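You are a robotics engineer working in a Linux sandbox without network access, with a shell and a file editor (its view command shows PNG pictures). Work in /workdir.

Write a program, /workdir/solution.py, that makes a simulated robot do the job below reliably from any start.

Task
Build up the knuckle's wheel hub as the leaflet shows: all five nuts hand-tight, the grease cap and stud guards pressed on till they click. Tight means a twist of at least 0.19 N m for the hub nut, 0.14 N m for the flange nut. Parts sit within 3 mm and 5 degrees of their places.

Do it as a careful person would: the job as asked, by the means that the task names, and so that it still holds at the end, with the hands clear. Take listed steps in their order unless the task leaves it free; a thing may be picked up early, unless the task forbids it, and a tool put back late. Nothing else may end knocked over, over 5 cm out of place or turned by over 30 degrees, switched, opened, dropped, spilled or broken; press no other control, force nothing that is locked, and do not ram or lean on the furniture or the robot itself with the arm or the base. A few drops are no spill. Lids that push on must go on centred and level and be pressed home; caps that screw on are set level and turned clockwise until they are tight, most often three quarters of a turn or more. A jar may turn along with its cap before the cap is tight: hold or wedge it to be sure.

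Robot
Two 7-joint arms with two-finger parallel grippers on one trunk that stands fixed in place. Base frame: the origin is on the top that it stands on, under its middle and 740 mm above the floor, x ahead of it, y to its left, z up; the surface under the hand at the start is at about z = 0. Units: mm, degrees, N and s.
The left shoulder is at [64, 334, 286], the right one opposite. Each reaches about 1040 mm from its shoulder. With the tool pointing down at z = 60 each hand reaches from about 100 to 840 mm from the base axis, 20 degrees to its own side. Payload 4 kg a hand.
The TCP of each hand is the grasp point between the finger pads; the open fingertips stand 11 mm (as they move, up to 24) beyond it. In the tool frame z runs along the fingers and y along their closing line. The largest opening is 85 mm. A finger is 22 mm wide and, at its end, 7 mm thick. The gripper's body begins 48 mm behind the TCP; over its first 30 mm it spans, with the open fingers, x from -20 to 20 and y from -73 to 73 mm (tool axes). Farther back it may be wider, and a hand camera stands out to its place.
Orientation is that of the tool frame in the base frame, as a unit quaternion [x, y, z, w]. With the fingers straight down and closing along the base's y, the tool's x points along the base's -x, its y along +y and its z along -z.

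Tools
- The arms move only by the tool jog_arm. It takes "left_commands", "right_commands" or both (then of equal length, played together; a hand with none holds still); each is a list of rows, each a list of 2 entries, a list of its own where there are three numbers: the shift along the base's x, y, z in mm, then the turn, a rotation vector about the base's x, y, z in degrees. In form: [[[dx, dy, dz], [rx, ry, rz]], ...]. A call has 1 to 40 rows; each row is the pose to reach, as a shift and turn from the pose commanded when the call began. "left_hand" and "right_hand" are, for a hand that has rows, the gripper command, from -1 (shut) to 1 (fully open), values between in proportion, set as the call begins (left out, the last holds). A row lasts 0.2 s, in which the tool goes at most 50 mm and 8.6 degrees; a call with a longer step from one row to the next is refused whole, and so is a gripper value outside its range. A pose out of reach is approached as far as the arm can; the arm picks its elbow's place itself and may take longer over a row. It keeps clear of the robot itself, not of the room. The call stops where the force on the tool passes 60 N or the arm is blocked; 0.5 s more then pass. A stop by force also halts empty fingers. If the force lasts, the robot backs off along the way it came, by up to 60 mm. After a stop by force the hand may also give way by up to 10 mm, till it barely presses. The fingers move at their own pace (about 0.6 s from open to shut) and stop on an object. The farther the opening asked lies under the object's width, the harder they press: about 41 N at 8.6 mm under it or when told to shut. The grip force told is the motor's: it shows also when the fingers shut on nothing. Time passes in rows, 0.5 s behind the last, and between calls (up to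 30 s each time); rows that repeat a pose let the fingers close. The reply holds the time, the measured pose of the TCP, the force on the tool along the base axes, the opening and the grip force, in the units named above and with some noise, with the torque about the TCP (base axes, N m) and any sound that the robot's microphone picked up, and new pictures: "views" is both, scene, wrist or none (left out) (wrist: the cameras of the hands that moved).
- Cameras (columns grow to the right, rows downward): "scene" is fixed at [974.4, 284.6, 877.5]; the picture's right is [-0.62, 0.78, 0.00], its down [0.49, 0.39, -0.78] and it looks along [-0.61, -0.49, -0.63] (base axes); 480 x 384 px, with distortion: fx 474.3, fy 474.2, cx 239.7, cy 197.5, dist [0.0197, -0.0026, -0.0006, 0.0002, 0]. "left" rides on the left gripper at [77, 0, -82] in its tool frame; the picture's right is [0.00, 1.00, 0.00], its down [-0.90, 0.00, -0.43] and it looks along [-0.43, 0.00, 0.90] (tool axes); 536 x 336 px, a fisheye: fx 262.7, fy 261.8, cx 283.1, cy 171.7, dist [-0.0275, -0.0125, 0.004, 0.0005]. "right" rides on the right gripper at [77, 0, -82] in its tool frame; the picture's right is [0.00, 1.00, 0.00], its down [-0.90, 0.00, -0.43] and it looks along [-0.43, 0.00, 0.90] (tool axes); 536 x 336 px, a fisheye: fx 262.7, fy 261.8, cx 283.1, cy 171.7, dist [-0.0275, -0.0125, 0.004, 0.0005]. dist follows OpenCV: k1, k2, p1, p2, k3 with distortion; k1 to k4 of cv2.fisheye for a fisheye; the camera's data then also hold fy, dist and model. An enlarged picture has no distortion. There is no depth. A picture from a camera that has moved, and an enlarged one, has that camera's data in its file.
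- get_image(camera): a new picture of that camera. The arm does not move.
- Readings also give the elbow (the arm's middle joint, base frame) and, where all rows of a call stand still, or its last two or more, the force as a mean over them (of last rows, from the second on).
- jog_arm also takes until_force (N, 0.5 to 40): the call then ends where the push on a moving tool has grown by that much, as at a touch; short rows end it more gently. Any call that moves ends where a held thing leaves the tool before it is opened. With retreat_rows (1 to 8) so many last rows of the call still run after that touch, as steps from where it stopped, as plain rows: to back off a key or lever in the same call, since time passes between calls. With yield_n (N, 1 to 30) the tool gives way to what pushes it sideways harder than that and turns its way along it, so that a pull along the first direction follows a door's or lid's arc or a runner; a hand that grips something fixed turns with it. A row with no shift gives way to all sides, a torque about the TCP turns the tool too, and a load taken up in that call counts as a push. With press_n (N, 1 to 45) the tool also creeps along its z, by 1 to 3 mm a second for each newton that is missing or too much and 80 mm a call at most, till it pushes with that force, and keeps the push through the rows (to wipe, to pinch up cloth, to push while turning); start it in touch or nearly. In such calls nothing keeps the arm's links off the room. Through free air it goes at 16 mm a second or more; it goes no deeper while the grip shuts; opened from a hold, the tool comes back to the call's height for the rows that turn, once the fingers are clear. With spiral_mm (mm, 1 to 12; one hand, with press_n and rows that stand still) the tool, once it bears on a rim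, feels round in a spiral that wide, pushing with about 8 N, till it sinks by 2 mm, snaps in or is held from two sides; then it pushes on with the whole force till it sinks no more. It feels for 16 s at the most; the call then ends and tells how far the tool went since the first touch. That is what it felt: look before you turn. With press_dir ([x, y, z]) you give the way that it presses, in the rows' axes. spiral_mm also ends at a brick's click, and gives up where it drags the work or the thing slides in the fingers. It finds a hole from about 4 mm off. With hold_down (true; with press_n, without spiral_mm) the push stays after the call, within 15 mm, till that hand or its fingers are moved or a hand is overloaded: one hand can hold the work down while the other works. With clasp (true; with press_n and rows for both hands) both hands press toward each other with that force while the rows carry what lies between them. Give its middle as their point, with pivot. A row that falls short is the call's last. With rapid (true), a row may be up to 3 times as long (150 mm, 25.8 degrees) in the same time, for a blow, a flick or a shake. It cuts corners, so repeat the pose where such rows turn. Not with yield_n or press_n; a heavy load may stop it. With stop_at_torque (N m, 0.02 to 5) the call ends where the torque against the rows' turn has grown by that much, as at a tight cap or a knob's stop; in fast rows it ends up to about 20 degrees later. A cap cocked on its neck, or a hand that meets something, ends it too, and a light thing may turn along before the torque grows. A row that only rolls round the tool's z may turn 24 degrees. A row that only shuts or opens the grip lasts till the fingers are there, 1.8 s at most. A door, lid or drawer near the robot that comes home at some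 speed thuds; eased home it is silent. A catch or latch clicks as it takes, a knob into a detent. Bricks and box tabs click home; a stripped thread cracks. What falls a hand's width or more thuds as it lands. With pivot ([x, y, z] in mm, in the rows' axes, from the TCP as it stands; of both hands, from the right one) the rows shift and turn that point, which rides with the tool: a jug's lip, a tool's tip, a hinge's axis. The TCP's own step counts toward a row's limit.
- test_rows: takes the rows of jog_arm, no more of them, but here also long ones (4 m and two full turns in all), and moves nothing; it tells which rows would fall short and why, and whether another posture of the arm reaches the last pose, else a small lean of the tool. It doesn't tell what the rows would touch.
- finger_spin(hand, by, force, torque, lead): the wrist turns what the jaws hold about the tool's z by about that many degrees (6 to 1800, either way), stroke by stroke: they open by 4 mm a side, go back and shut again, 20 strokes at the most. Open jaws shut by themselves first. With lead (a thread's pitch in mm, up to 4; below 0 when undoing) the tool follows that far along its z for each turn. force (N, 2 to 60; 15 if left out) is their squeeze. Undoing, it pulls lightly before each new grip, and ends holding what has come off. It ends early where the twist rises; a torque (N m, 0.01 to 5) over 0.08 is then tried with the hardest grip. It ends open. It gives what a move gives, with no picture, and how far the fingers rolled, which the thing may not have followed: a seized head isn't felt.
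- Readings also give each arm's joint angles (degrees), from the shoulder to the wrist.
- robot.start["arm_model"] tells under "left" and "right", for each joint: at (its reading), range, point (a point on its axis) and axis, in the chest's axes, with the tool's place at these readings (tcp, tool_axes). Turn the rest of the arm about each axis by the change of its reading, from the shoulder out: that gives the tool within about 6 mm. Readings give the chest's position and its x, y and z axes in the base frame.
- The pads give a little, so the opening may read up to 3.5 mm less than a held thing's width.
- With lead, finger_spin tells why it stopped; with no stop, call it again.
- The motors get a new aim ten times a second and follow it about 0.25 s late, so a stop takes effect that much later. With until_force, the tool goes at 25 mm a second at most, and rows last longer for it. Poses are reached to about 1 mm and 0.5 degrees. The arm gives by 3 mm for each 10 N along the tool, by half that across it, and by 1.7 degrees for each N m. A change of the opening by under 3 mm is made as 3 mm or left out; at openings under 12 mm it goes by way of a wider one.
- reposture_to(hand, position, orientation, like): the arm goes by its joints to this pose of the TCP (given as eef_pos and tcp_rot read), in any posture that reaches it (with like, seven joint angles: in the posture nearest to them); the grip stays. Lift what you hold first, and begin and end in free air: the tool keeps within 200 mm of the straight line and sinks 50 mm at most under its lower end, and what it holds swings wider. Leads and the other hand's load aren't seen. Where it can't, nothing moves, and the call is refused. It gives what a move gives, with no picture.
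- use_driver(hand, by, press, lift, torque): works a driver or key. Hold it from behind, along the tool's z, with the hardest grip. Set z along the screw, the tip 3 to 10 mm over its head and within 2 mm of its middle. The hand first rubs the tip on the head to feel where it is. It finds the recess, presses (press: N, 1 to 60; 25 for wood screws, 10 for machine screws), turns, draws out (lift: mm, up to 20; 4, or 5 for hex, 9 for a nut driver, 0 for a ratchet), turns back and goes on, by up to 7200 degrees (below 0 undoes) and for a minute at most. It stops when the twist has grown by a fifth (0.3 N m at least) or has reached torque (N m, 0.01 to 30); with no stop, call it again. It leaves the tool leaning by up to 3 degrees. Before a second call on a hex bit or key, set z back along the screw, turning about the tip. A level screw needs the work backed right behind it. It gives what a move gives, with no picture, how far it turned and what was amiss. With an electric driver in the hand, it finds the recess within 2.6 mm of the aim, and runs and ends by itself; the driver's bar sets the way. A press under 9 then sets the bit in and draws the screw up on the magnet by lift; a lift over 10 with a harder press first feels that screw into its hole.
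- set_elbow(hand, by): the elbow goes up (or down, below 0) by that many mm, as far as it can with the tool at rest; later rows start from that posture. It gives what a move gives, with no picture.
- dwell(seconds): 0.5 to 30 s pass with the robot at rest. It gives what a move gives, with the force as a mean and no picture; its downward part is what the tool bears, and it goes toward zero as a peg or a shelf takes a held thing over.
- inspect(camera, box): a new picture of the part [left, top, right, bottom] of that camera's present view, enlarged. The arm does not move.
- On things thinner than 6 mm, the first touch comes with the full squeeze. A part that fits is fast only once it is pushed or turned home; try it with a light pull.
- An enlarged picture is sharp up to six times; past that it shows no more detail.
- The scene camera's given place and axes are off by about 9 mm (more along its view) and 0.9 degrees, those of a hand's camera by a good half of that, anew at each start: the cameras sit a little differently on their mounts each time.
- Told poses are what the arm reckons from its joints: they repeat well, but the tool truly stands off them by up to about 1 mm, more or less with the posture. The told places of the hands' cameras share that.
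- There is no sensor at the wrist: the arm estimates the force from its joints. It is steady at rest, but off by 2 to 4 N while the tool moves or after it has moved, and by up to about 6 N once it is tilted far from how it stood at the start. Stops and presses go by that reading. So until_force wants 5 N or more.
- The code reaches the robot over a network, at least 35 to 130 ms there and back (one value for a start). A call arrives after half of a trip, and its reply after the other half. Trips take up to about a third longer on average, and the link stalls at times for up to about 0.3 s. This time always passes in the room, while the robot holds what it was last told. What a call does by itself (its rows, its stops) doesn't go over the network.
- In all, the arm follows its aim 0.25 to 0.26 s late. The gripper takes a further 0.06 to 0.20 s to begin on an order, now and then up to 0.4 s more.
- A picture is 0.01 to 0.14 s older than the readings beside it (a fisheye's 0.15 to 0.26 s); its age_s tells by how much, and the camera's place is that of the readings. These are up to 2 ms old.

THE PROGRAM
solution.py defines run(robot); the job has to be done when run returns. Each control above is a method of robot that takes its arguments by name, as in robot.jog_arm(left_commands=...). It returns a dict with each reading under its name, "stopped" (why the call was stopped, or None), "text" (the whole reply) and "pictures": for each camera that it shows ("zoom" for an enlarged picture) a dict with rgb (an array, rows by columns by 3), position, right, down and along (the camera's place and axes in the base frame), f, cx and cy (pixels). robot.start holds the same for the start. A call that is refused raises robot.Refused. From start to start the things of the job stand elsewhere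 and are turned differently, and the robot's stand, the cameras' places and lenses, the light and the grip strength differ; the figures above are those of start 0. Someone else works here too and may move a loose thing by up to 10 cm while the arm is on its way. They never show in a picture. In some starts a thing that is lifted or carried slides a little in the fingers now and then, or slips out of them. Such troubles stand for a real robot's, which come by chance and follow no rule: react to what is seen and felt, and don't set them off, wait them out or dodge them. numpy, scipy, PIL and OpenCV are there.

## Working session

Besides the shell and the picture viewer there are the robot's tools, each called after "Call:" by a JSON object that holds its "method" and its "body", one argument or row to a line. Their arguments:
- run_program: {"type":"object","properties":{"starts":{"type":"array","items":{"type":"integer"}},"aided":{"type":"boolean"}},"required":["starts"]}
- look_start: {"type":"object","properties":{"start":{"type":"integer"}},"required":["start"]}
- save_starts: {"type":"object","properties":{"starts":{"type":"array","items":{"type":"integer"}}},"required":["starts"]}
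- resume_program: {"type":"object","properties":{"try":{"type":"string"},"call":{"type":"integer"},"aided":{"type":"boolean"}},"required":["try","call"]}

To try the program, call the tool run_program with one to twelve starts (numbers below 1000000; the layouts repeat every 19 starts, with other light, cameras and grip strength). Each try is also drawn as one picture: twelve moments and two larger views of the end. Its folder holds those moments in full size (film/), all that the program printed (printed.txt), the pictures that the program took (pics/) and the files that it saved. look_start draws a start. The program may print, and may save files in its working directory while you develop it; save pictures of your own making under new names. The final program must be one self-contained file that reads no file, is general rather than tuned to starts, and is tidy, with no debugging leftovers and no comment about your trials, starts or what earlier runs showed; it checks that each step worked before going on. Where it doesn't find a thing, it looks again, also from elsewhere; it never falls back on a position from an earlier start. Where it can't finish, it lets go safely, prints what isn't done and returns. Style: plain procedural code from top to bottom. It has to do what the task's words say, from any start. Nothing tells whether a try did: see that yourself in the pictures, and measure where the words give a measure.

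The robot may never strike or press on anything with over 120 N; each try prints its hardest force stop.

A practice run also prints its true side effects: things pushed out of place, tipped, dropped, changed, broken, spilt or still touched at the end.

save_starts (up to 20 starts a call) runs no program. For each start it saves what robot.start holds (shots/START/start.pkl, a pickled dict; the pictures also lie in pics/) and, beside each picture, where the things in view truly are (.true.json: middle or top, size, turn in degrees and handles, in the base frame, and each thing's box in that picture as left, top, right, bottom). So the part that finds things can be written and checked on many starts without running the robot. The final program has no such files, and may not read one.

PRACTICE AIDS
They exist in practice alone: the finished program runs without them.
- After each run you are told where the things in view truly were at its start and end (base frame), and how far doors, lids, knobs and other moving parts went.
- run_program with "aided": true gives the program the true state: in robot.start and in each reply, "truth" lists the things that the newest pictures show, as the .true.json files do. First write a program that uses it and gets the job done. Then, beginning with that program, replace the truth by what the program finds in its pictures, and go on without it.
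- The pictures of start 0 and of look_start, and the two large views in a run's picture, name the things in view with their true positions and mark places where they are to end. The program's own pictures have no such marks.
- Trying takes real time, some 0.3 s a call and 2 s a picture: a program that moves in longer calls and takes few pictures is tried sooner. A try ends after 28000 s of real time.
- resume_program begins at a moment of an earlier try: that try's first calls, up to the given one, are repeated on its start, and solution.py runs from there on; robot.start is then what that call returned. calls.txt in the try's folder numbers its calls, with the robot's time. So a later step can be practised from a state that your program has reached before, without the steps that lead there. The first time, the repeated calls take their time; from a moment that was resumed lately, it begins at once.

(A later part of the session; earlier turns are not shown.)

```bash
cd /workdir; cat src/40_planning*
```

```text
# ---------------------------------------------------------------- planning grasps and ways

def low_to_high(points):
    return points[np.argsort(points[:, 2])]


def surroundings(*ignored):
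    """Points on everything that the arm must keep clear of, from low to high."""
    bodies = [(shape, world['knuckle']) for shape in (KNUCKLE, SPINDLE, PLATE)]
    bodies += [(TRUNK, np.eye(4)), (IDLE_ARM, frame(shoulder() * [1, -1, 1]))]
    bodies += [(SHAPES[thing['kind']], thing['pose']) for thing in things + fitted
               if not any(thing is other for other in ignored)]
    points = low_to_high(np.vstack([placed(pose, shape['skin']) for shape, pose in bodies]))
    tall = points[(points[:, 2] > 150) & (np.hypot(*(points - shoulder())[:, :2].T) > 80)]
    return dict(points=points, tree=cKDTree(points), tall=cKDTree(tall))


def box_corners(pose, boxes):
    return placed(pose, [(x, y, z) for box in boxes for x in box[:, 0] for y in box[:, 1] for z in box[:, 2]])


def hand_room(pose, width, points):
    """The least distance of the hand from the points, less an allowance for all but the fingers; 20 at most."""
    boxes = gripper_boxes(width)
    lows = pose[2, 3] + (boxes * pose[2, :3]).min(1).sum(1)
    body = boxes[:, 1, 2] < -10
    local = (points[np.searchsorted(points[:, 2], lows.min() - 24):] - pose[:3, 3]) @ pose[:3, :3]
    local = local[(np.abs(local[:, 1]) < 100) & (np.abs(local[:, 0] - 22) < 105) & (local[:, 2] > -WRIST_TO_TCP)]
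    wrist = np.hypot(*local[local[:, 2] < -95, :2].T).min(initial=99) - 44
    room = min(20.0, min(lows[body].min(), wrist) - world['spare'])
    for (low, high), spare in zip(boxes, world['spare'] * body):
        near = local[(local[:, 2] > low[2] - 24) & (local[:, 2] < high[2] + 24)]
        outside = np.maximum(np.maximum(low - near, near - high), 0)
        room = min(room, np.sqrt(np.einsum('ij,ij->i', outside, outside).min(initial=999)) - spare)
    return room


def arm_room(pose, scene, load):
    """The lesser of the room to the joint limits (degrees) and of the arm's links to tall things and the load (mm)."""
    margin = joints_for(pose)[1]
    if margin <= 0:
        return margin
    elbow = elbow_of(pose)
    links = np.vstack([np.linspace(shoulder(), elbow, 14)[3:], np.linspace(elbow, wrist_of(pose), 12)])
    room = min(margin - 3, scene['tall'].query(links, distance_upper_bound=100)[0].min() - 52 - world['spare'])
    return room if load is None else min(room, cdist(links, placed(pose, load[::4])).min(initial=200) - 85)


def crowding(room):
    """The cost of passing with so little room."""
    return np.inf if room < 1 else max(0.0, 6 / room - 0.5)


def way_cost(poses, width, scene, load=None, bound=np.inf):
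    """The cost of the tightest place on a way. A load is a cloud of points in the tool's frame."""
    cost = 0.0
    for pose in poses[::4] + poses[2::4] + poses[1::2]:
        room = min(arm_room(pose, scene, load), hand_room(pose, width, scene['points']))
        if load is not None:
            room = min(room, scene['tree'].query(placed(pose, load), distance_upper_bound=30)[0].min(initial=30) - 2)
        cost = max(cost, crowding(room))
        if cost >= bound:
            return np.inf
    return cost


def load_of(kind, held):
    skin = SHAPES[kind]['skin']
    return placed(held, skin[::1 + len(skin) // 500])


def way_out(grasp, kind, held, scene, bound, outlet=None):
    """The best way up from a grasp to its perch, and its cost. Its first three steps lift the part, which comes off
    the knuckle by its outlet; then it may draw back or aside. The open fingers pass the resting part on this way."""
    width, load = GRIPS[kind][2] + 10, load_of(kind, held)
    own = low_to_high(placed(grasp @ held, SHAPES[kind]['skin']))
    if hand_room(grasp, width, own) <= 0.3:
        if not world['held']:
            return None, bound
        own = own[:0]  # a part that sits askew in the fingers has to be let go all the same
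    back = [-far * grasp[:3, 2] for far in (70, 130)]
    sides = [np.r_[side, up] for far, up in ((50, 25), (110, 25), (30, 150)) for side in circle(far, 8)]
    starts = [(30 * Z if outlet is None else outlet, [np.zeros(3), *back, *sides])]
    if outlet is None and level_at((grasp @ held)[:2, 3]) != BORE_LEVEL:
        starts += [(up * Z, back) for up in (12, 3)]
    free = load[scene['tree'].query(placed(grasp, load))[0] > 8] if outlet is None else None
    least = max(way_cost([grasp], opening, scene, bound=bound) for opening in (width, width - 10))
    best = None
    for up, escapes in starts if least < bound else ():
        lift = [shifted(grasp, up * k / 3) for k in (1, 2, 3)]
        lifting = max(least, way_cost(lift, width, scene, free, bound))
        for escape in escapes if all(hand_room(pose, width, own) > 0.3 for pose in lift) else ():
            extra = np.linalg.norm(escape) / 300 + max(0, 25 - np.linalg.norm(up)) / 30
            if lifting + extra >= bound:
                continue
            aside = line(lift[-1], shifted(lift[-1], escape), 15)
            rest = aside[-1:] + arc(aside[-1], perch(aside[-1]), 22)
            cost = max(lifting, way_cost(aside[:-1], width, scene, free, bound - extra))
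            cost = max(cost, way_cost(rest, width, scene, load, (bound - extra) * np.isfinite(cost))) + extra
            if cost < bound and all(hand_room(pose, width, own) > 0.3 for pose in aside + rest[:4]):
                best, bound = [grasp] + lift + aside[:-1] + rest, cost
    return best, bound


def variants_of(thing, pads, from_above):
    """Other places of the finger pads on a part, each with its extra cost: off centre, higher, canted, at an end."""
    tips, waist, width, _ = GRIPS[thing['kind']]
    axis, length = thing['pose'][:3, 2], SHAPES[thing['kind']]['size'][2]
    if thing['kind'] in LARGE:
        return [(1.5, shifted(pads, -down * axis)) for down in (8, 16) if thing['kind'] == 'hub' and not from_above]
    variants = [(1.5, shifted(pads, side * pads[:3, 1] + abs(side * pads[2, 1]) * Z)) for side in (3, -3)]
    if thing['kind'] == 'washer':
        return variants + [(up, shifted(pads, up * axis)) for up in (1.5, 3)]
    if from_above:
        variants += [(1.5, shifted(pads, side * np.cross(pads[:3, 1], axis))) for side in (5, -5)]
        rises = [(0.7 * (waist - tips), 0)] + [(abs(cant) / 4, cant) for cant in (12, -12, 24, -24) if width < 25]
        variants += [(max(1, abs(cant) / 8) + (12 / (length - tips - up)) ** 2, shifted(pads, up * axis) @ frame(axes=turn(X, cant)))
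                     for up, cant in rises]
    height, half = (pads[:3, 3] - thing['pose'][:3, 3]) @ axis, 11 * np.abs(axis @ pads[:3, [0, 2]]).sum()
    ends = [(7, length - 7 + half)] if from_above else [(hold, hold - half) for hold in (16, 6, 3)]
    return variants + [(2.5 + 15 / hold, shifted(pads, (end - height) * axis)) for hold, end in ends if length > 20]


def grasps_of(thing):
    """Tool poses that hold a thing without touching what it rests on, each with a cost for being awkward."""
    kind = thing['kind']
    tips, waist, width, places = GRIPS[kind]
    floor = 1.0 + 10.0 * (level_under(thing) == 10)
    fingers, back = gripper_boxes(width)[:4], frame((11 - tip_reach(width)) * Z)
    grasps = []
    for (x, y, yaw), lean in product(places, range(-180, 180, 5)):
        axes = facing_down(yaw, lean)
        slant = angle_between(thing['pose'][:3, :3] @ axes[:, 2], -Z)
        incline = abs(thing['pose'][2, :3] @ axes[:, 1])
        if slant > 68 or incline > 0.3:
            continue
        cost = slant / 60 + max(0, slant - 50) / 10 + abs(lean) / 25 + 0.3 * (lean != 0) + 3 * incline
        cost += abs(wrapped(yaw - 30, 60)) / 30 * (kind in NUTS)
        cost += 8 * (abs(lean) > 140)  # held from its foot, a part can only be set down on its head again
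        if kind == 'shield':
            cost += abs(wrapped(heading([x, y]) - 130)) / 60
        if kind == 'washer' and lean:  # only the fingers' low corners catch it
            x, y = max(0, 11 - 60 / abs(lean)) * np.sign(axes[2, 0]) * axes[:2, 0] - 11 * axes[:2, 2]
            cost += 5
        from_above = thing['pose'][2, 2] > 0.35 and abs(lean) < 70
        height = tips + 11 * (abs(axes[2, 2]) + abs(axes[2, 0])) if from_above else waist
        pads = thing['pose'] @ frame([x, y, height], axes)
        for extra, option in [(0.0, pads)] + variants_of(thing, pads, from_above):
            rise = max(0.0, floor - (option @ back)[2, 3] - (fingers * option[2, :3]).min(1).sum(1).min())
            if rise < 14:
                grasps.append((cost + extra, shifted(option, rise * Z) @ back))
    return grasps


def ways_to_pinch(thing):
    """Ways up from a bush that lies in the holder's bore, where only the fingers' corners reach its head, end to end.
    Their first eight steps lift it out."""
    axis, scene = thing['pose'][:3, 2], surroundings(thing)
    up = turn(np.cross(axis, Z), 90) @ axis
    for lean, sign in product((30, -30, 45, -45, 20, -20), (1, -1)):
        along = turn(axis, lean) @ -up
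        axes = np.c_[np.cross(sign * axis, along), sign * axis, along]
        corner = [-9 * np.sign(axes[2, 0]), 0, tip_reach(PINCH)]
        pinch = frame(placed(thing['pose'], 25 * Z) + 6 * up - axes @ corner, axes)
        clear = shifted(pinch, 16 * up + 30 * Z)
        way = [shifted(pinch, 2 * k * up) for k in range(9)] + [clear] + arc(clear, perch(clear), 22)
        if way_cost(way[8:], PINCH, scene) < 2:
            yield way


def shortfall(kind, held):
    """How far above its seat a part must stay for the fingers to keep off what lies round the seat."""
    tips, _, width, _ = GRIPS[kind]
    return max(0.0, LEDGES.get(kind, tips - 1) - box_corners(np.linalg.inv(held), gripper_boxes(width)[:2])[:, 2].min())


def hover_height(seat):
    """How far above its seat a part is clear of the spindle, the stud or the hole that takes it."""
    on_spindle = np.linalg.norm(seat[:2, 3] - world['knuckle'][:2, 3]) < 10
    return 300 - seat[2, 3] if on_spindle else 30.0


def way_in(kind, seat, held, scene, roll=0.0):
    """The best way up from a seat with the part held like this and the wrist near that roll, the seat as turned
    for it, and the cost."""
    width = GRIPS[kind][2] + 8
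    serves = held[2, 2] < -0.6 and shortfall(kind, held) < 15
    options = []
    for spin in range(0, 360, SHAPES[kind]['period'] if kind in LARGE else 15) if serves else ():
        turned = seat @ upright(0, 0, 0, spin)
        low = turned @ upright(0, 0, shortfall(kind, held)) @ np.linalg.inv(held)
        options.append((abs(arm_terms(low)[5] - roll) / 400 + angle_between(low[:3, 2], -Z) / 200, turned, low))
    best, bound = (None, None), 6.0
    for extra, turned, low in sorted(options, key=lambda option: option[0]):
        if extra >= bound:
            break
        rise = line(low, turned @ upright(0, 0, hover_height(seat)) @ np.linalg.inv(held), 15)
        cost = way_cost([low] + rise, width, scene, bound=4 * (bound - extra)) / 4
        rest = arc(rise[-1], perch(rise[-1]), 30)
        cost = extra + max(cost, way_cost(rest, width, scene, load_of(kind, held), (bound - extra) * np.isfinite(cost)))
        if cost < bound:
            best, bound = ([low] + rise + rest, turned), cost
    return *best, bound


def plan_pick(thing, seat, allowed, limit=AWKWARD, ignored=()):
    """The best way up from a grasp of a thing that costs less than the limit, or None.
    Grasps that also serve for its seat (if any) come first."""
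    kind, scene = thing['kind'], surroundings(thing, *ignored)
    options = [(cost + abs(arm_terms(grasp)[5]) / 1000, grasp) for cost, grasp in grasps_of(thing)]
    best, bound, seat_costs = None, np.inf, {}
    for cost, grasp in sorted(options, key=lambda option: option[0]):
        if cost >= limit or cost + min(seat_costs.values(), default=0) >= bound - 0.05:
            break
        held = np.linalg.inv(grasp) @ thing['pose']
        if joints_for(grasp)[1] < 4 or not allowed(grasp):
            continue
        way, tightness = way_out(grasp, kind, held, scene, min(bound, limit) - cost, thing.get('outlet'))
        if way is None:
            continue
        key = tuple(np.round(held[:3, :3] if kind in LARGE else held[:3, 2], 1).ravel())
        if key not in seat_costs:
            seat_costs[key] = 0.0 if seat is None else way_in(kind, seat, held, scene)[2]
        if cost + tightness + seat_costs[key] < bound:
            best, bound = way, cost + tightness + seat_costs[key]
    return best


def plan_set_down(kind, held):
    """The way up from a free spot of the bench where the held part can rest as upright as may be, or None."""
    shape, scene, roll = SHAPES[kind], surroundings(), arm_terms(tool())[5]
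    spots = np.array([(x, y) for x in range(160, 440, 25) for y in range(-760, 260, 25)], float)
    spots = spots[np.abs(np.linalg.norm(spots - SHOULDER['right'][:2], axis=1) - 465) < 185]
    room = np.minimum(cKDTree(scene['points'][:, :2]).query(spots)[0], BENCH[1, 0] - spots[:, 0])
    merit = np.minimum(room, 70 + shape['size'].max() / 2) - 0.04 * np.linalg.norm(spots - tool()[:2, 3], axis=1)
    fingers = box_corners(np.linalg.inv(held), gripper_boxes(GRIPS[kind][2] + 10)[:4])
    tilts = sorted({*shape['rests'], *(-tilt for tilt in shape['rests'])}, key=abs)
    for tilt, bound, steep in [*product(tilts, (0.3, 1.5), [0.55]), *product(tilts, (1.5, 6), [0.35])]:
        axes = turn(Y, tilt) @ turn(Z, -heading(held[2, :3] + 0.05 * held[0, :3]))
        drop = max(0.0, (shape['hull'] @ axes[2]).min() - (fingers @ axes[2]).min())
        for spot in spots[np.argsort(-merit)[:60:4]] if (axes @ held[2, :3])[2] < -steep and drop < 20 else ():
            rests = [laid(shape, turn(Z, yaw) @ axes, spot, drop) for yaw in range(0, 360, 30)]
            for rest in sorted(rests, key=lambda rest: abs(arm_terms(rest @ np.linalg.inv(held))[5] - roll)):
                next_grasp = frame([*spot, 40], facing_down(heading(-rest[:3, 2]), -45 * (0 < abs(tilt) < 180)))
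                way = way_cost([next_grasp], 50, scene) < bound / 3 and way_out(rest @ np.linalg.inv(held), kind, held, scene, bound)[0]
                if way:
                    return way
    return None


def plan_carry(kind, held, way, goal):
    """A short and low way for the held part: from a pose of the way that it comes up by, over an apex to the goal."""
    scene, load, width = surroundings(), load_of(kind, held), GRIPS[kind][2] + 2
    options = []
    for k, above, part, turned in product({*range(0, len(way), 3), len(way) - 1}, (10, 30, 60, 110, 200, 330),
                                          (1.0, 0.8, 0.6, 0.4, 0.2, 0.0), (1.0, 0.5, 0.0)):
        over = shifted(goal, above * Z)
        apex = np.r_[way[k][:2, 3] + part * (over[:2, 3] - way[k][:2, 3]), max(over[2, 3], way[k][2, 3])]
        corners = np.array([way[0][:3, 3], way[k][:3, 3], apex, over[:3, 3], goal[:3, 3]])
        heights = (corners[1:, 2] + corners[:-1, 2]) / 2 + 2 * np.maximum(corners[1:, 0] - 430, 0)
        if apex[2] < 480:
            options.append((np.linalg.norm(np.diff(corners, axis=0), axis=1) @ heights - turned, k, apex, over, turned))
    for _, k, apex, over, turned in sorted(options, key=lambda option: option[0]):
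        apex = frame(apex, pose_from((1 - turned) * arm_terms(way[k]) + turned * arm_terms(over))[:3, :3])
        if way_cost([apex, over, way[k]], width, scene, load, 0.3) < 0.3:
            route = arc(way[k], apex, 25, straight=True) + arc(apex, over, 25, straight=True)
            if way_cost(route, width, scene, load, 0.3) < 0.3:
                return way[:k + 1] + route + line(over, goal, 25)
    return way + arc(way[-1], perch(goal)) + arc(perch(goal), goal)
```

```bash
cd /workdir; cat src/50_steps* src/60_run*
```

```text
# ---------------------------------------------------------------- the leaflet's steps

# The parts in their order, each with its seat in the knuckle's frame; the guards' seats turn with the hub.
STEPS = ([('bush', upright(*at, 205)) for at in EARS]
         + [('sensor', frame([-41.4, 86.8, 237], turn(Z, 105) @ turn(Y, 30.5)) @ upright(0, 0, -19)),
            ('shield', upright(0, 0, 229, 90)), ('bearing', upright(0, 0, 207, 90))]
         + [('flange nut', upright(*at, 237.3)) for at in STUDS]
         + [('seal', upright(0, 0, 251)), ('hub', upright(0, 0, 212)), ('washer', upright(0, 0, 276)),
            ('hub nut', upright(0, 0, 279)), ('cap', upright(0, 0, 276))]
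         + [('guard', upright(*at, 265.5)) for at in WHEEL_STUDS])
SUNK = {'bush': 20, 'sensor': 14, 'bearing': 25, 'hub': 48}
THREAD = 9.0
TORQUE = {'flange nut': 0.25, 'hub nut': 0.3}
CLICKING = ('cap', 'guard')


# ---------------------------------------------------------------- searching

# Places of the hand (x, y, z, turn, lean) from which its camera sees the whole bench.
SURVEY = [(480, -300, 400, 5, 5), (330, -560, 400, -40, 0), (400, -640, 400, -45, 0), (260, -770, 400, -65, 0),
          (190, -640, 400, -70, 0), (190, -270, 400, 100, 0), (180, -90, 400, 60, 0), (170, 130, 400, 75, 0),
          (410, 110, 390, 52, 0), (430, -60, 400, 35, 0), (300, -90, 360, 80, 15)]


def survey_poses():
    return [frame([x, y, z], facing_down(yaw, lean)) for x, y, z, yaw, lean in SURVEY]


def side_poses(thing=None):
    """Poses that look at the bench from other sides, under the knuckle, and closely at a thing."""
    scene = surroundings()
    poses = [camera_pose(np.r_[at, 0], 470, facing_down(heading(at - world['knuckle'][:2, 3]), 15))
             for at in circle(100, 8, world['knuckle'][:2, 3])]
    poses += [frame([x, y, z], facing_down(yaw - 70, 10)) for x, y, z, yaw, _ in SURVEY]
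    if thing:
        ray = Z if level_under(thing) == BORE_LEVEL else world['mount'][:3, 2]
        poses += [camera_pose(thing['pose'][:3, 3], 220, facing_down(yaw), ray) for yaw in range(-120, 180, 60)]
    return [pose for pose in poses if way_cost([pose] + arc(pose, perch(pose)), 85, scene) < 0.1]


def scan(pose):
    visit(pose)
    take_stock(look(box=[173, 0, 393, 210]))


def loose(kind):
    return [thing for thing in things if thing['kind'] == kind]


def missing(kind):
    """How many parts of this kind are neither fitted nor known to lie somewhere."""
    return sum(step[0] == kind for step in STEPS) - sum(part['kind'] == kind for part in things + fitted)


def search(kind):
    """Looks over the bench, outward from where the last trouble was, till no part of this kind is missing."""
    for poses in (survey_poses, side_poses):
        for pose in sorted(poses(), key=lambda pose: gap(pose, world['trouble'])[0]) if missing(kind) > 0 else ():
            scan(pose)
            if missing(kind) <= 0:
                return


def surround(kind, pose, margin):
    """Points round a part, for framing a picture."""
    hull = SHAPES[kind]['hull']
    hull = placed(pose, hull[np.hypot(hull[:, 0], hull[:, 1]) < 70])
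    return np.vstack([hull + margin * side for side in (X, Y, -X, -Y)])


def bore_is_open(view, pose):
    """Whether the dark gap between the hub and the spindle shows where the washer would cover it."""
    shade = np.where(shape_mask(view, SPINDLE, upright(*pose[:2, 3]), 0), np.nan, view['tone'].mean(2))
    inner, outer = (lookup(shade, project(view, placed(pose, np.c_[circle(radius, 90), np.full(90, 1.5)])), np.nan)
                    for radius in (10.3, 14))
    return np.nanmedian(outer) - np.nanmedian(inner) > 0.6


def on_seat(kind, seat):
    """Looks at a seat. Gives the pose of the part that stands on or over it, or None."""
    shape = dict(SHAPES[kind], sunk=SUNK.get(kind, -1))
    eye = camera_pose(placed(seat, shape['middle']), 200, facing_down(0, 10))
    visit(shifted(eye, max(0.0, 345 - eye[2, 3]) * Z))
    view = look(surround(kind, seat, 25))
    shifts = np.vstack([grid([0, 0], 1.5, 0.75) + height * Z for height in np.arange(-3, 28, 0.75)]) @ seat[:3, :3].T
    twists = range(-30, 30, 6) if kind in NUTS else range(-45, 45, 3) if kind == 'hub' else (0,)
    spins = grid([0, 0], 12, 4) if kind in ('shield', 'seal', 'cap') else np.outer(twists, seat[:3, 2])
    guesses = [seat] + sweep(view, shape, seat, shifts, view['fingers'], spins, 60)[0][::10]
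    fits = [fit(view, shape, guess, [1, 1, 2, 2, 2, 4], view['fingers'], 1.5) for guess in guesses]
    pose, agreement = max(fits, key=lambda result: result[1])
    world['agreement'] = agreement
    least = 0.42 if kind in LARGE + ('flange nut', 'washer') else 0.5
    return None if agreement < least or kind == 'washer' and bore_is_open(view, pose) else pose


# ---------------------------------------------------------------- taking a part and setting it down

def holds(kind=None):
    """Whether the fingers are shut on something, and as wide apart as that kind of part needs."""
    if reading('gripper_force') <= 3:
        act('dwell', seconds=1)
    narrow = 1.5 if kind in (None, 'bush', 'sensor', 'shield') else min(30, 0.7 * GRIPS[kind][2] - 1)
    return reading('gripper_force') > 3 and narrow < reading('opening') < (GRIPS[kind][2] + 4 if kind else 85)


def release(kind):
    set_jaws(GRIPS[kind][2] + 8)
    world['held'] = None


def about_pads(kind, rotation):
    """A rotation about the middle of the finger pads, in the tool's frame."""
    pads = (tip_reach(GRIPS[kind][2]) - 11) * Z
    return frame(pads, rotation) @ frame(-pads)


def squared_up(kind, held):
    """How a part sits once the shutting fingers have turned it parallel to them."""
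    return about_pads(kind, tipping(held[:3, 2], held[:3, 2] * [1, 0, 1])) @ held


def grip(thing, way):
    """Goes gently down the last of a way, shuts the fingers on the thing and lifts it a little.
    Gives its pose in the tool's frame."""
    kind, grasp = thing['kind'], way[0]
    forget(thing)
    if follow(way[:index_at(way, 18)][::-1] + [grasp], until_force=14):
        raise RuntimeError(f'the fingers touched something at the {kind}')
    if kind == 'washer' and level_under(thing) != REST_LEVEL:
        follow([tool()] * 4, press_n=8, press_dir=[0, 0, -1])  # it is only caught with the fingertips on its ground
    set_jaws(0)
    if not holds(kind):
        set_jaws(GRIPS[kind][2] + 10)
        raise RuntimeError(f'the {kind} is not in the fingers')
    held = squared_up(kind, np.linalg.inv(tool()) @ thing['pose'])
    held[1, 3] = squared_up(kind, np.linalg.inv(grasp) @ thing['pose'])[1, 3] if kind == 'shield' else 0.0
    world['held'] = kind, held
    arrive(way[1:4], within=5)
    return held


def pick(thing, seat, way):
    """Takes a thing, after a close look at it on the way down. Gives its pose in the tool's frame."""
    kind, first = thing['kind'], way[0]
    world['tried'].append(first)
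    enter(way, index_at(way, 75), GRIPS[kind][2] + 10, within=5)
    if 'outlet' not in thing:
        thing['sharpness'] = 0.0
        take_stock(look(surround(kind, thing['pose'], 45)))
    if not any(thing is other for other in loose(kind)):
        raise RuntimeError(f'the {kind} is no longer where it was')
    way = plan_pick(thing, seat, lambda grasp: max(gap(grasp, first)) < 22)
    if way is None:
        raise RuntimeError(f'the {kind} does not lie as it seemed')
    world['way'], near = way, index_at(way, 18)
    arrive(way[near:max(near + 1, len(way) - len(ahead(way, tool())))][::-1], within=1.0)
    return in_hand(kind, grip(thing, way))


def fit_held(view, kind, guess):
    """The held part's pose near a guess, and how well it agrees with the view."""
    shape, axes = SHAPES[kind], view['tool'][:3, :3]
    shifts = grid([0, 0], 9, 0.75)[:, [0, 2, 1]] @ axes.T
    twists = range(-30, 30, 10) if kind in NUTS else (0,)
    spins = [tilt * axes[:, 1] + twist * guess[:3, 2] for tilt in range(-15, 16, 3) for twist in twists]
    starts = [guess] + sweep(view, shape, guess, shifts, view['fingers'], spins)[0][::5]
    fits = [fit(view, shape, start, [2, 0.3, 1.5, 0.5, 3, 3], view['fingers'], 1.5, axes) for start in starts]
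    return max(fits, key=lambda result: result[1] - 0.01 * gap(result[0], guess)[0])


def in_hand(kind, held):
    """Where the part truly sits in the hand. Its distance from the camera is believed only if clearly changed."""
    shape, hand = SHAPES[kind], tool()
    if not holds(kind):
        raise RuntimeError(f'the {kind} has slipped out')
    view = look(surround(kind, hand @ held, 14))
    pose, agreement = fit_held(view, kind, hand @ held)
    swung = [about_pads(kind, turn(Y, swing)) @ held for swing in (20, -20, 40, -40, 60, -60) if agreement < 0.4]
    for guess in swung + [end_for_end(shape, held)] * (kind == 'guard'):
        other = fit_held(view, kind, hand @ guess)
        if other[1] > max(0.4, agreement + 0.05):
            pose, agreement = other
    ray = placed(pose, shape['middle']) - view['pose'][:3, 3]
    ray /= np.linalg.norm(ray)
    doubt = np.clip((placed(pose, shape['middle']) - placed(hand @ held, shape['middle'])) @ ray, -1.2, 1.2)
    world['agreement'] = agreement
    if agreement < 0.27:
        raise RuntimeError(f'the {kind} does not sit in the fingers as it should')
    world['held'] = kind, np.linalg.inv(hand) @ shifted(pose, -doubt * ray)
    return world['held'][1]


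def carry(kind, held, way, goal):
    """Takes the held part to a pose on another way."""
    route = plan_carry(kind, held, ahead(world['way'], tool()), goal)
    world['way'] = route + ahead(way, goal)
    arrive(route, within=5)
    world['way'] = way


def set_down(kind, held):
    """Lays the held part on a free spot of the bench."""
    way = plan_set_down(kind, held)
    if way is None:
        raise LookupError(f'there is no room to set the {kind} down')
    carry(kind, held, way, way[3])
    follow(line(way[3], shifted(way[0], -2 * Z), 4), until_force=8)
    things.append(dict(kind=kind, pose=tool() @ held, score=1.3, sharpness=0.0))
    release(kind)


def untried(grasp):
    return sum(max(gap(grasp, other)) < 10 for other in world['tried']) < 2


def plan_for(hand, thing, limit, ignored=()):
    world['hand'] = hand
    way = plan_pick(thing, None, untried, limit, ignored)
    world['hand'] = 'right'
    return way


# Each of the next four helps with a thing that the right hand cannot grasp well, and gives whether it did anything.

def study(thing):
    """Takes two better looks at a thing that has only been seen from afar."""
    if thing.get('studied') or thing['sharpness'] > 1 / 260:
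        return False
    thing.update(studied=True, sharpness=0.0)
    for pose in sorted(side_poses(thing), key=lambda pose: gap(pose, thing['pose'])[0])[:2]:
        scan(pose)
    return True


def pass_across(thing, limit):
    """Has the left arm move a thing to a free spot."""
    way = plan_for('left', thing, limit)
    if way:
        world['tried'].append(way[0])
        change_hand('left')
        enter(way, index_at(way, 18), GRIPS[thing['kind']][2] + 10, within=1.0)
        set_down(thing['kind'], grip(thing, way))
    return way is not None


def fish_out(thing):
    """Moves a bush that lies in the holder's bore to a free spot."""
    sunk = thing['kind'] == 'bush' and level_under(thing) == BORE_LEVEL
    way = next((way for way in ways_to_pinch(thing) if untried(way[0])), None) if sunk else None
    if way is None:
        return False
    world['tried'].append(way[0])
    thing['studied'] = False
    enter(way, 8, PINCH, within=0.8)
    down = (way[0] - way[1])[:3, 3] / 2
    follow(way[7::-1] + [shifted(way[0], 2 * down)], until_force=6)
    if (way[0] - tool())[:3, 3] @ down > 1.5:
        follow([tool()] * 2, press_n=8, spiral_mm=2.5, press_dir=down.tolist())
    set_jaws(0)
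    if not holds():
        raise RuntimeError('the bush is not in the fingers')
    forget(thing)
    world['held'] = 'bush', np.linalg.inv(way[0]) @ thing['pose']
    arrive(way[2:10], within=5)
    set_down(*world['held'])
    return True


def clear_round(thing, limit):
    """Moves aside a part that keeps the hands from a thing."""
    others = [other for other in things if other is not thing and other['kind'] in GRIPS]
    blocked_way = plan_for('right', thing, limit, others) or plan_for('left', thing, limit, others)
    for other in others if blocked_way else ():
        points = low_to_high(placed(other['pose'], SHAPES[other['kind']]['skin']))
        room = min(hand_room(pose, GRIPS[thing['kind']][2] + 10, points) for pose in blocked_way)
        way = plan_pick(other, None, untried, limit) if room < 2 else None
        if way:
            set_down(other['kind'], pick(other, None, way))
            return True
    return False


def fetch(kind, seat):
    """Picks up a part of this kind, and gives its pose in the tool's frame; or makes one easier to grasp."""
    search(kind)
    if not loose(kind):
        raise LookupError(f'no {kind} is to be seen')
    choice = sorted(loose(kind), key=lambda thing: ('outlet' not in thing, -thing['pose'][2, 2].round(1)))
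    for limit in (EASY, AWKWARD):
        for thing in choice:
            way = plan_pick(thing, seat, untried, AWKWARD if 'outlet' in thing else limit)
            if way:
                return pick(thing, seat, way)
        if any(study(thing) or fish_out(thing) or pass_across(thing, limit) or clear_round(thing, limit) for thing in choice):
            return None
    for thing in choice:
        forget(thing)
    raise LookupError(f'there is no way to grasp the {kind}')


# ---------------------------------------------------------------- fitting a part

def standing(seat, pose):
    """How far a part stands above its seat and beside it, and by how much it is tilted."""
    offset = placed(np.linalg.inv(seat), pose[:3, 3])
    return offset[2], np.hypot(*offset[:2]), angle_between(seat[:3, 2], pose[:3, 2])


def insert(kind, seat, held):
    """Lowers the held part from over its seat, feeling for the hole where it catches, and always with a nut.
    The shield would jam on the studs under that push, so it is lifted instead and tried a little aside."""
    axis = seat[:3, 2]
    aims = [(0, 0), *circle(1.5, 3), *circle(1.5, 3, first=60), *circle(3, 6)] if kind == 'shield' else [(0, 0)] * 3
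    for aim in aims:
        held = in_hand(kind, held)
        hover = seat @ upright(*aim, hover_height(seat)) @ np.linalg.inv(held)
        if gap(tool(), hover)[1] > 25:
            raise RuntimeError(f'the {kind} has turned in the fingers')
        arrive(line(tool(), hover, 15) + [hover], within=1.0)
        for feel in (True, False)[kind == 'shield':]:
            goal = max(shortfall(kind, held), THREAD * (kind in NUTS))
            follow(line(tool(), shifted(tool(), (goal - 3 - standing(seat, tool() @ held)[0]) * axis), 4), until_force=10)
            held = in_hand(kind, held)
            low = standing(seat, tool() @ held)[0] < goal + (2 if kind in NUTS + ('seal',) else 5)
            if world['clicked'] and kind in CLICKING or low and not (feel and kind in NUTS):
                return
            if feel:
                follow([tool()] * 2, press_n=12, spiral_mm=4, press_dir=(-axis).tolist())
        arrive(line(tool(), shifted(tool(), (hover_height(seat) - standing(seat, tool() @ held)[0]) * axis), 15), within=5)
    raise RuntimeError(f'the {kind} does not go onto its seat')


def place(kind, seat, held):
    """Puts the held part on its seat, or on the bench if it needs another grasp for that."""
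    way, seat, _ = way_in(kind, seat, held, surroundings(), arm_terms(tool())[5])
    if way is None:
        return set_down(kind, held)
    world['visited'] = True
    carry(kind, held, way, seat @ upright(0, 0, hover_height(seat)) @ np.linalg.inv(held))
    world['clicked'] = False
    insert(kind, seat, held)
    if kind in CLICKING:
        follow([tool()] * 10, press_n=28, press_dir=(-seat[:3, 2]).tolist())
    release(kind)


def tighten(kind, pose):
    """Takes a nut on its thread straight from above, and runs it down till it is hand-tight."""
    width = GRIPS[kind][2] + 9
    way = way_in(kind, pose, np.linalg.inv(frame([0, 0, 5.5 + tip_reach(width)], FLIP)), surroundings())[0]
    if way is None:
        raise RuntimeError(f'the hand cannot get at the {kind}')
    enter(way, 1, width, within=1.0)
    if follow(line(way[1], way[0], 4), until_force=12):
        raise RuntimeError(f'the fingers touched something at the {kind}')
    for _ in range(5):
        if act('finger_spin', hand='right', by=1080, lead=1.5, torque=TORQUE[kind])['stopped']:
            break
    world['tight'] = 'torque asked for' in readings['text']


def advance(kind, seat):
    """Takes a step of the leaflet one stage further, by what is seen on the seat. Gives the part's pose once it is home."""
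    pose = on_seat(kind, seat) if world['visited'] else None
    if pose is not None:
        height, beside, tilt = standing(seat, pose)
        fast = world['tight'] if kind in NUTS else world['clicked'] or kind not in CLICKING
        in_line = beside < 6 and tilt < max(4, 280 / SHAPES[kind]['size'].max())
        if in_line:
            pose = frame(placed(seat, height * Z), tipping(pose[:3, 2], seat[:3, 2]) @ pose[:3, :3])
        if in_line and fast and height < (5 if kind in LARGE else 3.8):
            return pose
        if in_line and kind in NUTS and height < THREAD + 3.5:
            return tighten(kind, pose)
        things[:] = [thing for thing in things if 'outlet' not in thing]
        things.append(dict(kind=kind, pose=pose, outlet=max(30, hover_height(seat) - height) * seat[:3, 2],
                           score=1.3, sharpness=0.0))
    held = fetch(kind, seat)
    return None if held is None else place(kind, seat, held)


def recover():
    """Gets the hand empty, and the right one to a perch."""
    if world['held'] and holds():
        set_down(*world['held'])
    world['held'] = None
    change_hand('right')
    leave()


def install(kind, seat):
    """Does one step of the leaflet, going on from whatever goes wrong."""
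    world.update(visited=False, clicked=False, tight=False, tried=[], held=None, spare=SPARE)
    dead_ends = 0
    for _ in range(26):
        try:
            recover()
            pose = advance(kind, seat)
        except (RuntimeError, LookupError, world['robot'].Refused) as trouble:
            print(f'Going on after trouble with the {kind}: {trouble}')
            world['trouble'] = tool()
            if isinstance(trouble, LookupError):
                dead_ends += 1
                world['spare'] = 0.0
            if dead_ends > 3:
                break
            continue
        if pose is not None:
            twist = heading((seat[:3, :3].T @ pose[:3, :3])[:, 0]) if kind in ('hub',) + NUTS else 0.0
            fitted.append(dict(kind=kind, pose=seat @ upright(0, 0, 0, twist)))
            return
    raise RuntimeError(f'the {kind} could not be fitted')


def seat_of(kind, seat):
    """A step's seat in the base frame. The hub is looked at once more before the cap hides its middle."""
    hub = next((part for part in fitted if part['kind'] == 'hub'), None)
    if kind == 'cap':
        pose = on_seat('hub', hub['pose'])
        if pose is not None:
            hub['pose'] = upright(*hub['pose'][:3, 3], heading(pose[:3, 0]))
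    if kind == 'guard':
        return upright(*hub['pose'][:2, 3], 0, heading(hub['pose'][:3, 0])) @ seat
    return world['knuckle'] @ seat


def prepare(robot):
    axes = Rot.from_matrix(np.array([[0, 1, 0], [-0.9033, 0, -0.429], [-0.429, 0, 0.9033]]).T).as_matrix()
    world.update(mount=frame([77, 0, -82], axes), lens=robot.start['pictures']['right'])
    world['hand'] = 'left'
    reposture(parking())
    world['hand'] = 'right'
    reposture(frame([310, -255, 470], facing_down(0)))
    world['trouble'] = tool()
    learn_wood(find_knuckle())
    for pose in survey_poses():
        scan(pose)


def let_go():
    """Leaves the hands empty and clear."""
    try:
        recover()
    except (RuntimeError, LookupError, world['robot'].Refused) as trouble:
        print(f'The hand could not be put away: {trouble}')
        if world['held']:
            release(world['held'][0])


def run(robot):
    world.update(robot=robot, held=None, way=[])
    readings.update(robot.start)
    try:
        prepare(robot)
        for kind, seat in STEPS:
            install(kind, seat_of(kind, seat))
        print('The hub is built up.')
    except (RuntimeError, robot.Refused) as trouble:
        print(f'Giving up, as {trouble}. Not fitted:', ', '.join(kind for kind, _ in STEPS[len(fitted):]))
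    let_go()
```

```bash
cd /workdir; cat dev/ev.sh; cat /tmp/stress.py; cat /tmp/g.py; cat dev/build.py
```

```text
#!/bin/bash
# ev.sh run... : events per step
for r in "$@"; do echo "== $r"; python3 - /workdir/runs/$r/trace.txt <<'PY'
import sys,re
out=[];cur=None
for l in open(sys.argv[1]):
    m=re.match(r'=== step (\d+) call (\d+) wall \d+ ?(.*)',l)
    if m: cur=[f'{m[1]} {m[3]} @{m[2]}:']; out.append(cur); continue
    if cur is None:
        cur=['prep']; out.append(cur)
    if 'PICK' in l: cur.append('p')
    if l.startswith('Going on'):
        t=l.split(': ',1)[1].strip()
        cur.append('SLIP' if 'left the tool' in t else '['+re.sub(r'the (bush|sensor|shield|bearing|flange nut|seal|hub nut|hub|washer|cap|guard) ?','',t)[:42]+']')
    if 'REFUSED' in l: cur.append('REFUSED')
    if 'thud' in l: cur.append('thud')
    if 'spiral' in l: cur.append('s')
    if re.match(r'\d+ jog_ar L',l) and 'L' not in cur[-1:]: cur.append('L')
    if 'ONSEAT' in l:
        m=re.search(r'array\(\[(.*)\]\)\) q (.*)',l); cur.append('('+','.join(x.strip() for x in m[1].split(','))+')' if m else '(none)')
for c in out:
    if len(c)>3 or (len(c)==3 and c[1]!='p'): print('  ',' '.join(c)[:600])
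PY
done

# ---- practice only: let go of each part once on its way
CAP=7000
class Skip(Exception): pass
RNG=np.random.default_rng(); DROP=[False]
_carry=carry
def carry(kind,held,way,goal):
    if not DROP[0] or goal[2,3]<200: return _carry(kind,held,way,goal)
    DROP[0]=False
    route=plan_carry(kind,held,ahead(world['way'],tool()),goal)
    world['way']=route+ahead(way,goal)
    k=int(RNG.integers(2,len(route)-1))
    arrive(route[:k],within=5); print('   DROP',kind,k,len(route),tool()[:3,3])
    follow(route[k:k+3],GRIPS[kind][2]+14); world['held']=None
    raise RuntimeError('the held thing left the tool')
_fetch=fetch
def fetch(kind,seat):
    try: return _fetch(kind,seat)
    except LookupError as e:
        if 'to be seen' in str(e) or world['spare']==0: raise Skip(str(e))
        raise
_install=install
def install(kind,seat):
    DROP[0]=RNG.random()<(0.4 if kind in LARGE else 0.85)
    try: _install(kind,seat)
    except (Skip,RuntimeError) as e:
        say('SKIPPED',kind,e); r=act('get_image',camera='scene'); cv2.imwrite(f'scene{N[0]:04d}.png',r['pictures']['scene']['rgb'][...,::-1])
        for t in r.get('truth',[]):
            if t['name'].endswith(kind): print('   LOST?',t['name'],t['centre'],t['yaw'],t['tilt'])
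        fitted.append(dict(kind=kind,pose=seat))
        if kind in LARGE: raise
exec(open('/workdir/dev/core.py').read())
import collections
def load_cp(run,k=99):
    s=pickle.load(open(f'/workdir/runs/{run}/cp{k:02d}.pkl','rb')); world.update(s['world']); things[:]=s['things']; fitted[:]=s['fitted']; world['tried']=[]; world['held']=None
def from_views(run,n):
    v=[v for v in pickle.load(open(f'/workdir/runs/{run}/views.pkl','rb')) if v['n']<=n and len(v['fits'])>5][-1]
    things[:]=[dict(kind=k,pose=p,score=1.5,sharpness=0) for k,p,_ in v['fits']]
def desc(way,t):
    if way is None: return None
    h=np.linalg.inv(t['pose'])@way[0]
    return 'slant %.0f head %.0f pads %s cant %.0f n%d lift %.0f'%(angle_between(way[0][:3,2],-Z),heading(-way[0][:3,2]),placed(h,12*Z).round(),np.degrees(np.arcsin(h[2,1])),len(way),gap(way[0],way[3])[0])
def why(t,hand,ign=()):
    world['hand']=hand; sc=surroundings(t,*ign); c=collections.Counter(); kind=t['kind']; w=GRIPS[kind][2]+10; best=[]
    for cost,g in grasps_of(t):
        if joints_for(g)[1]<4: c['joints']+=1; continue
        held=np.linalg.inv(g)@t['pose']; own=low_to_high(placed(t['pose'],SHAPES[kind]['skin']))
        if hand_room(g,w,own)<=.3: c['own']+=1; continue
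        hr=hand_room(g,w,sc['points']); ar=arm_room(g,sc,None)
        if hr<1: c['hand']+=1; continue
        if ar<1: c['arm']+=1; continue
        way,tc=way_out(g,kind,held,sc,30) if c['ok']<5 else (1,0)
        pass
        c['way' if way is None else 'ok']+=1; best.append((round(float(hr),1),round(float(ar),1),round(float(cost),1),round(angle_between(g[:3,2],-Z)),round(heading(-g[:3,2])),way is not None))
    print(hand,dict(c),sorted(best,reverse=True)[:4]); world['hand']='right'
def at(P,hand='right'): readings.update({hand+'_eef_pos':P[:3,3],hand+'_tcp_rot':Rot.from_matrix(P[:3,:3]).as_quat()})
import sys,glob,base64,zlib,argparse
ap=argparse.ArgumentParser(); ap.add_argument('--cp'); ap.add_argument('--last',default='len(STEPS)'); ap.add_argument('--skip',default=''); ap.add_argument('--final',action='store_true'); ap.add_argument('--extra')
a=ap.parse_args()
s=''.join(open(f).read() for f in sorted(glob.glob('/workdir/src/*.py')))
if a.final: s=''.join(l for l in s.splitlines(True) if "world['agreement']" not in l)
if not a.final:
    s+=open('/workdir/dev/harness.py').read()
    s+=f"RESUME={base64.b64encode(zlib.compress(open(a.cp,'rb').read())).decode() if a.cp else None!r}\nLAST={a.last}\nSKIP=[{a.skip}]\n"
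    if a.extra: s+=open(a.extra).read()
open('/workdir/solution.py','w').write(s); compile(s,'s','exec'); print(len(s.split('\n')),'lines')
```

```bash
cd /workdir; for s in 97 98 99 100 101 102 104 105 108 109 112 133; do echo "== $s drops $(grep -c DROP runs/032_start$s/trace.txt) skipped $(grep -c SKIPPED runs/032_start$s/trace.txt)"; grep -E "DROP|SKIPPED" runs/032_start$s/trace.txt | cut -c1-110; done | head -190
```

```text
== 97 drops 1 skipped 1
   DROP bush 12 19 [ 434.8 -225.6  266.5]
SKIPPED shield no shield is to be seen
== 98 drops 4 skipped 2
   DROP bush 9 15 [ 379.2 -156.4  213.5]
   DROP bush 14 22 [ 336.6 -497.3  241.9]
   DROP sensor 12 17 [ 311.2 -154.3  244.3]
SKIPPED sensor there is no way to grasp the sensor
   DROP shield 16 34 [ 242.3 -500.9  292.1]
SKIPPED shield no shield is to be seen
== 99 drops 11 skipped 3
   DROP bush 9 18 [ 395.  -512.5  202.6]
   DROP sensor 4 18 [192.6  25.2 112. ]
   DROP bearing 10 25 [ 363.8 -545.6  231. ]
   DROP flange nut 12 24 [304.4 -36.2 206.9]
   DROP flange nut 5 28 [390.5  82.2 110. ]
SKIPPED flange nut there is no way to grasp the flange nut
   DROP seal 25 29 [ 312.  -321.6  338.3]
SKIPPED seal no seal is to be seen
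   DROP washer 10 23 [257.3 -79.  206.6]
SKIPPED washer there is no way to grasp the washer
   DROP cap 15 25 [ 238.1 -121.6  261.9]
   DROP guard 7 18 [ 377.6 -122.4  175.6]
   DROP guard 3 22 [259.   71.2  91.2]
   DROP guard 5 54 [414.3  44.   94.7]
== 100 drops 4 skipped 2
   DROP bush 6 14 [ 457.2 -161.3  156.7]
   DROP bush 12 22 [ 471.1 -265.3  182.2]
   DROP sensor 13 18 [ 312.4 -150.3  245.5]
SKIPPED sensor no sensor is to be seen
   DROP bearing 17 23 [ 326.8 -407.5  331.4]
SKIPPED bearing no bearing is to be seen
== 101 drops 4 skipped 2
   DROP bush 2 15 [ 428.  -283.4   73. ]
   DROP bush 8 20 [ 440.2 -311.3  213.4]
SKIPPED bush no bush is to be seen
   DROP sensor 15 20 [ 269.3 -190.7  292.3]
   DROP shield 30 32 [ 239.6 -362.6  338.5]
SKIPPED shield no shield is to be seen
== 102 drops 3 skipped 3
   DROP bush 3 17 [ 273.9 -138.3  115.5]
SKIPPED bush there is no way to grasp the bush
   DROP sensor 10 18 [ 353.8 -109.5  200.5]
SKIPPED sensor no sensor is to be seen
   DROP shield 19 28 [ 237.8 -417.2  337.7]
SKIPPED shield no shield is to be seen
== 104 drops 5 skipped 2
   DROP bush 8 15 [ 439.3 -155.8  207.5]
   DROP bush 5 20 [ 524.1 -294.2   90.4]
SKIPPED bush no bush is to be seen
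   DROP sensor 28 34 [ 269.4 -192.4  293.5]
   DROP shield 13 31 [ 263.2 -446.1  256.6]
   DROP bearing 13 22 [ 405.5 -437.5  291.6]
SKIPPED bearing the bearing could not be fitted
== 105 drops 3 skipped 1
   DROP bush 5 22 [448.9 -41.3 137.1]
   DROP sensor 5 17 [227.1 -18.6 131.5]
   DROP bearing 25 28 [ 331.9 -344.4  361.8]
SKIPPED bearing no bearing is to be seen
== 108 drops 4 skipped 2
   DROP bush 16 19 [ 376.8 -202.3  284.8]
   DROP bush 25 27 [ 399.9 -341.8  283.4]
   DROP sensor 9 18 [ 364.4 -132.4  166. ]
SKIPPED sensor there is no way to grasp the sensor
   DROP shield 16 31 [ 242.9 -416.1  291.6]
SKIPPED shield no shield is to be seen
== 109 drops 3 skipped 1
   DROP bush 9 19 [290.5 -91.9 193.6]
   DROP sensor 12 17 [ 273.2 -131.2  241.8]
   DROP bearing 12 23 [ 380.1 -469.   277.5]
SKIPPED bearing no bearing is to be seen
== 112 drops 14 skipped 3
   DROP bush 15 22 [ 332.2 -137.5  287.4]
SKIPPED bush there is no way to grasp the bush
   DROP sensor 4 13 [235.8 -93.5 136.3]
   DROP shield 8 22 [ 164.3 -536.1  182.6]
   DROP flange nut 20 22 [ 374.9 -205.4  304.2]
   DROP flange nut 21 23 [ 281.2 -207.1  323.7]
   DROP flange nut 7 24 [341.5  -6.  149.3]
SKIPPED flange nut no flange nut is to be seen
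   DROP flange nut 24 30 [ 356.9 -235.9  293.7]
SKIPPED flange nut no flange nut is to be seen
   DROP seal 9 25 [ 374.1 -540.6  168. ]
   DROP washer 18 23 [ 295.1 -173.1  333. ]
   DROP hub nut 3 25 [142.3 148.8  84.5]
   DROP cap 10 28 [296.8  70.9 168.2]
   DROP guard 5 20 [260.  -61.2 123.6]
   DROP guard 9 20 [382.6 -84.8 204.8]
   DROP guard 19 21 [ 277.9 -262.5  332. ]
== 133 drops 13 skipped 5
   DROP bush 7 14 [ 418.3 -159.5  199.2]
   DROP bush 20 23 [ 402.8 -301.1  285.4]
SKIPPED bush no bush is to be seen
SKIPPED sensor there is no way to grasp the sensor
   DROP shield 36 42 [ 240.8 -363.4  337. ]
   DROP bearing 17 32 [ 345.7 -393.8  335.7]
   DROP flange nut 6 23 [290.9  42.5 121.8]
   DROP flange nut 16 23 [ 264.9 -134.2  274.3]
   DROP flange nut 14 21 [ 275.5 -199.2  305.2]
SKIPPED flange nut there is no way to grasp the flange nut
   DROP seal 17 25 [ 432.8 -362.9  291.2]
   DROP hub 10 28 [294.8  45.7 188.7]
   DROP washer 10 23 [257.5 -78.  205.3]
   DROP cap 7 25 [203.8  39.1 142.5]
   DROP guard 13 33 [ 483.5 -220.4  234.7]
   DROP guard 12 19 [ 335.4 -184.   273.8]
SKIPPED guard there is no way to grasp the guard
SKIPPED guard there is no way to grasp the guard
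```

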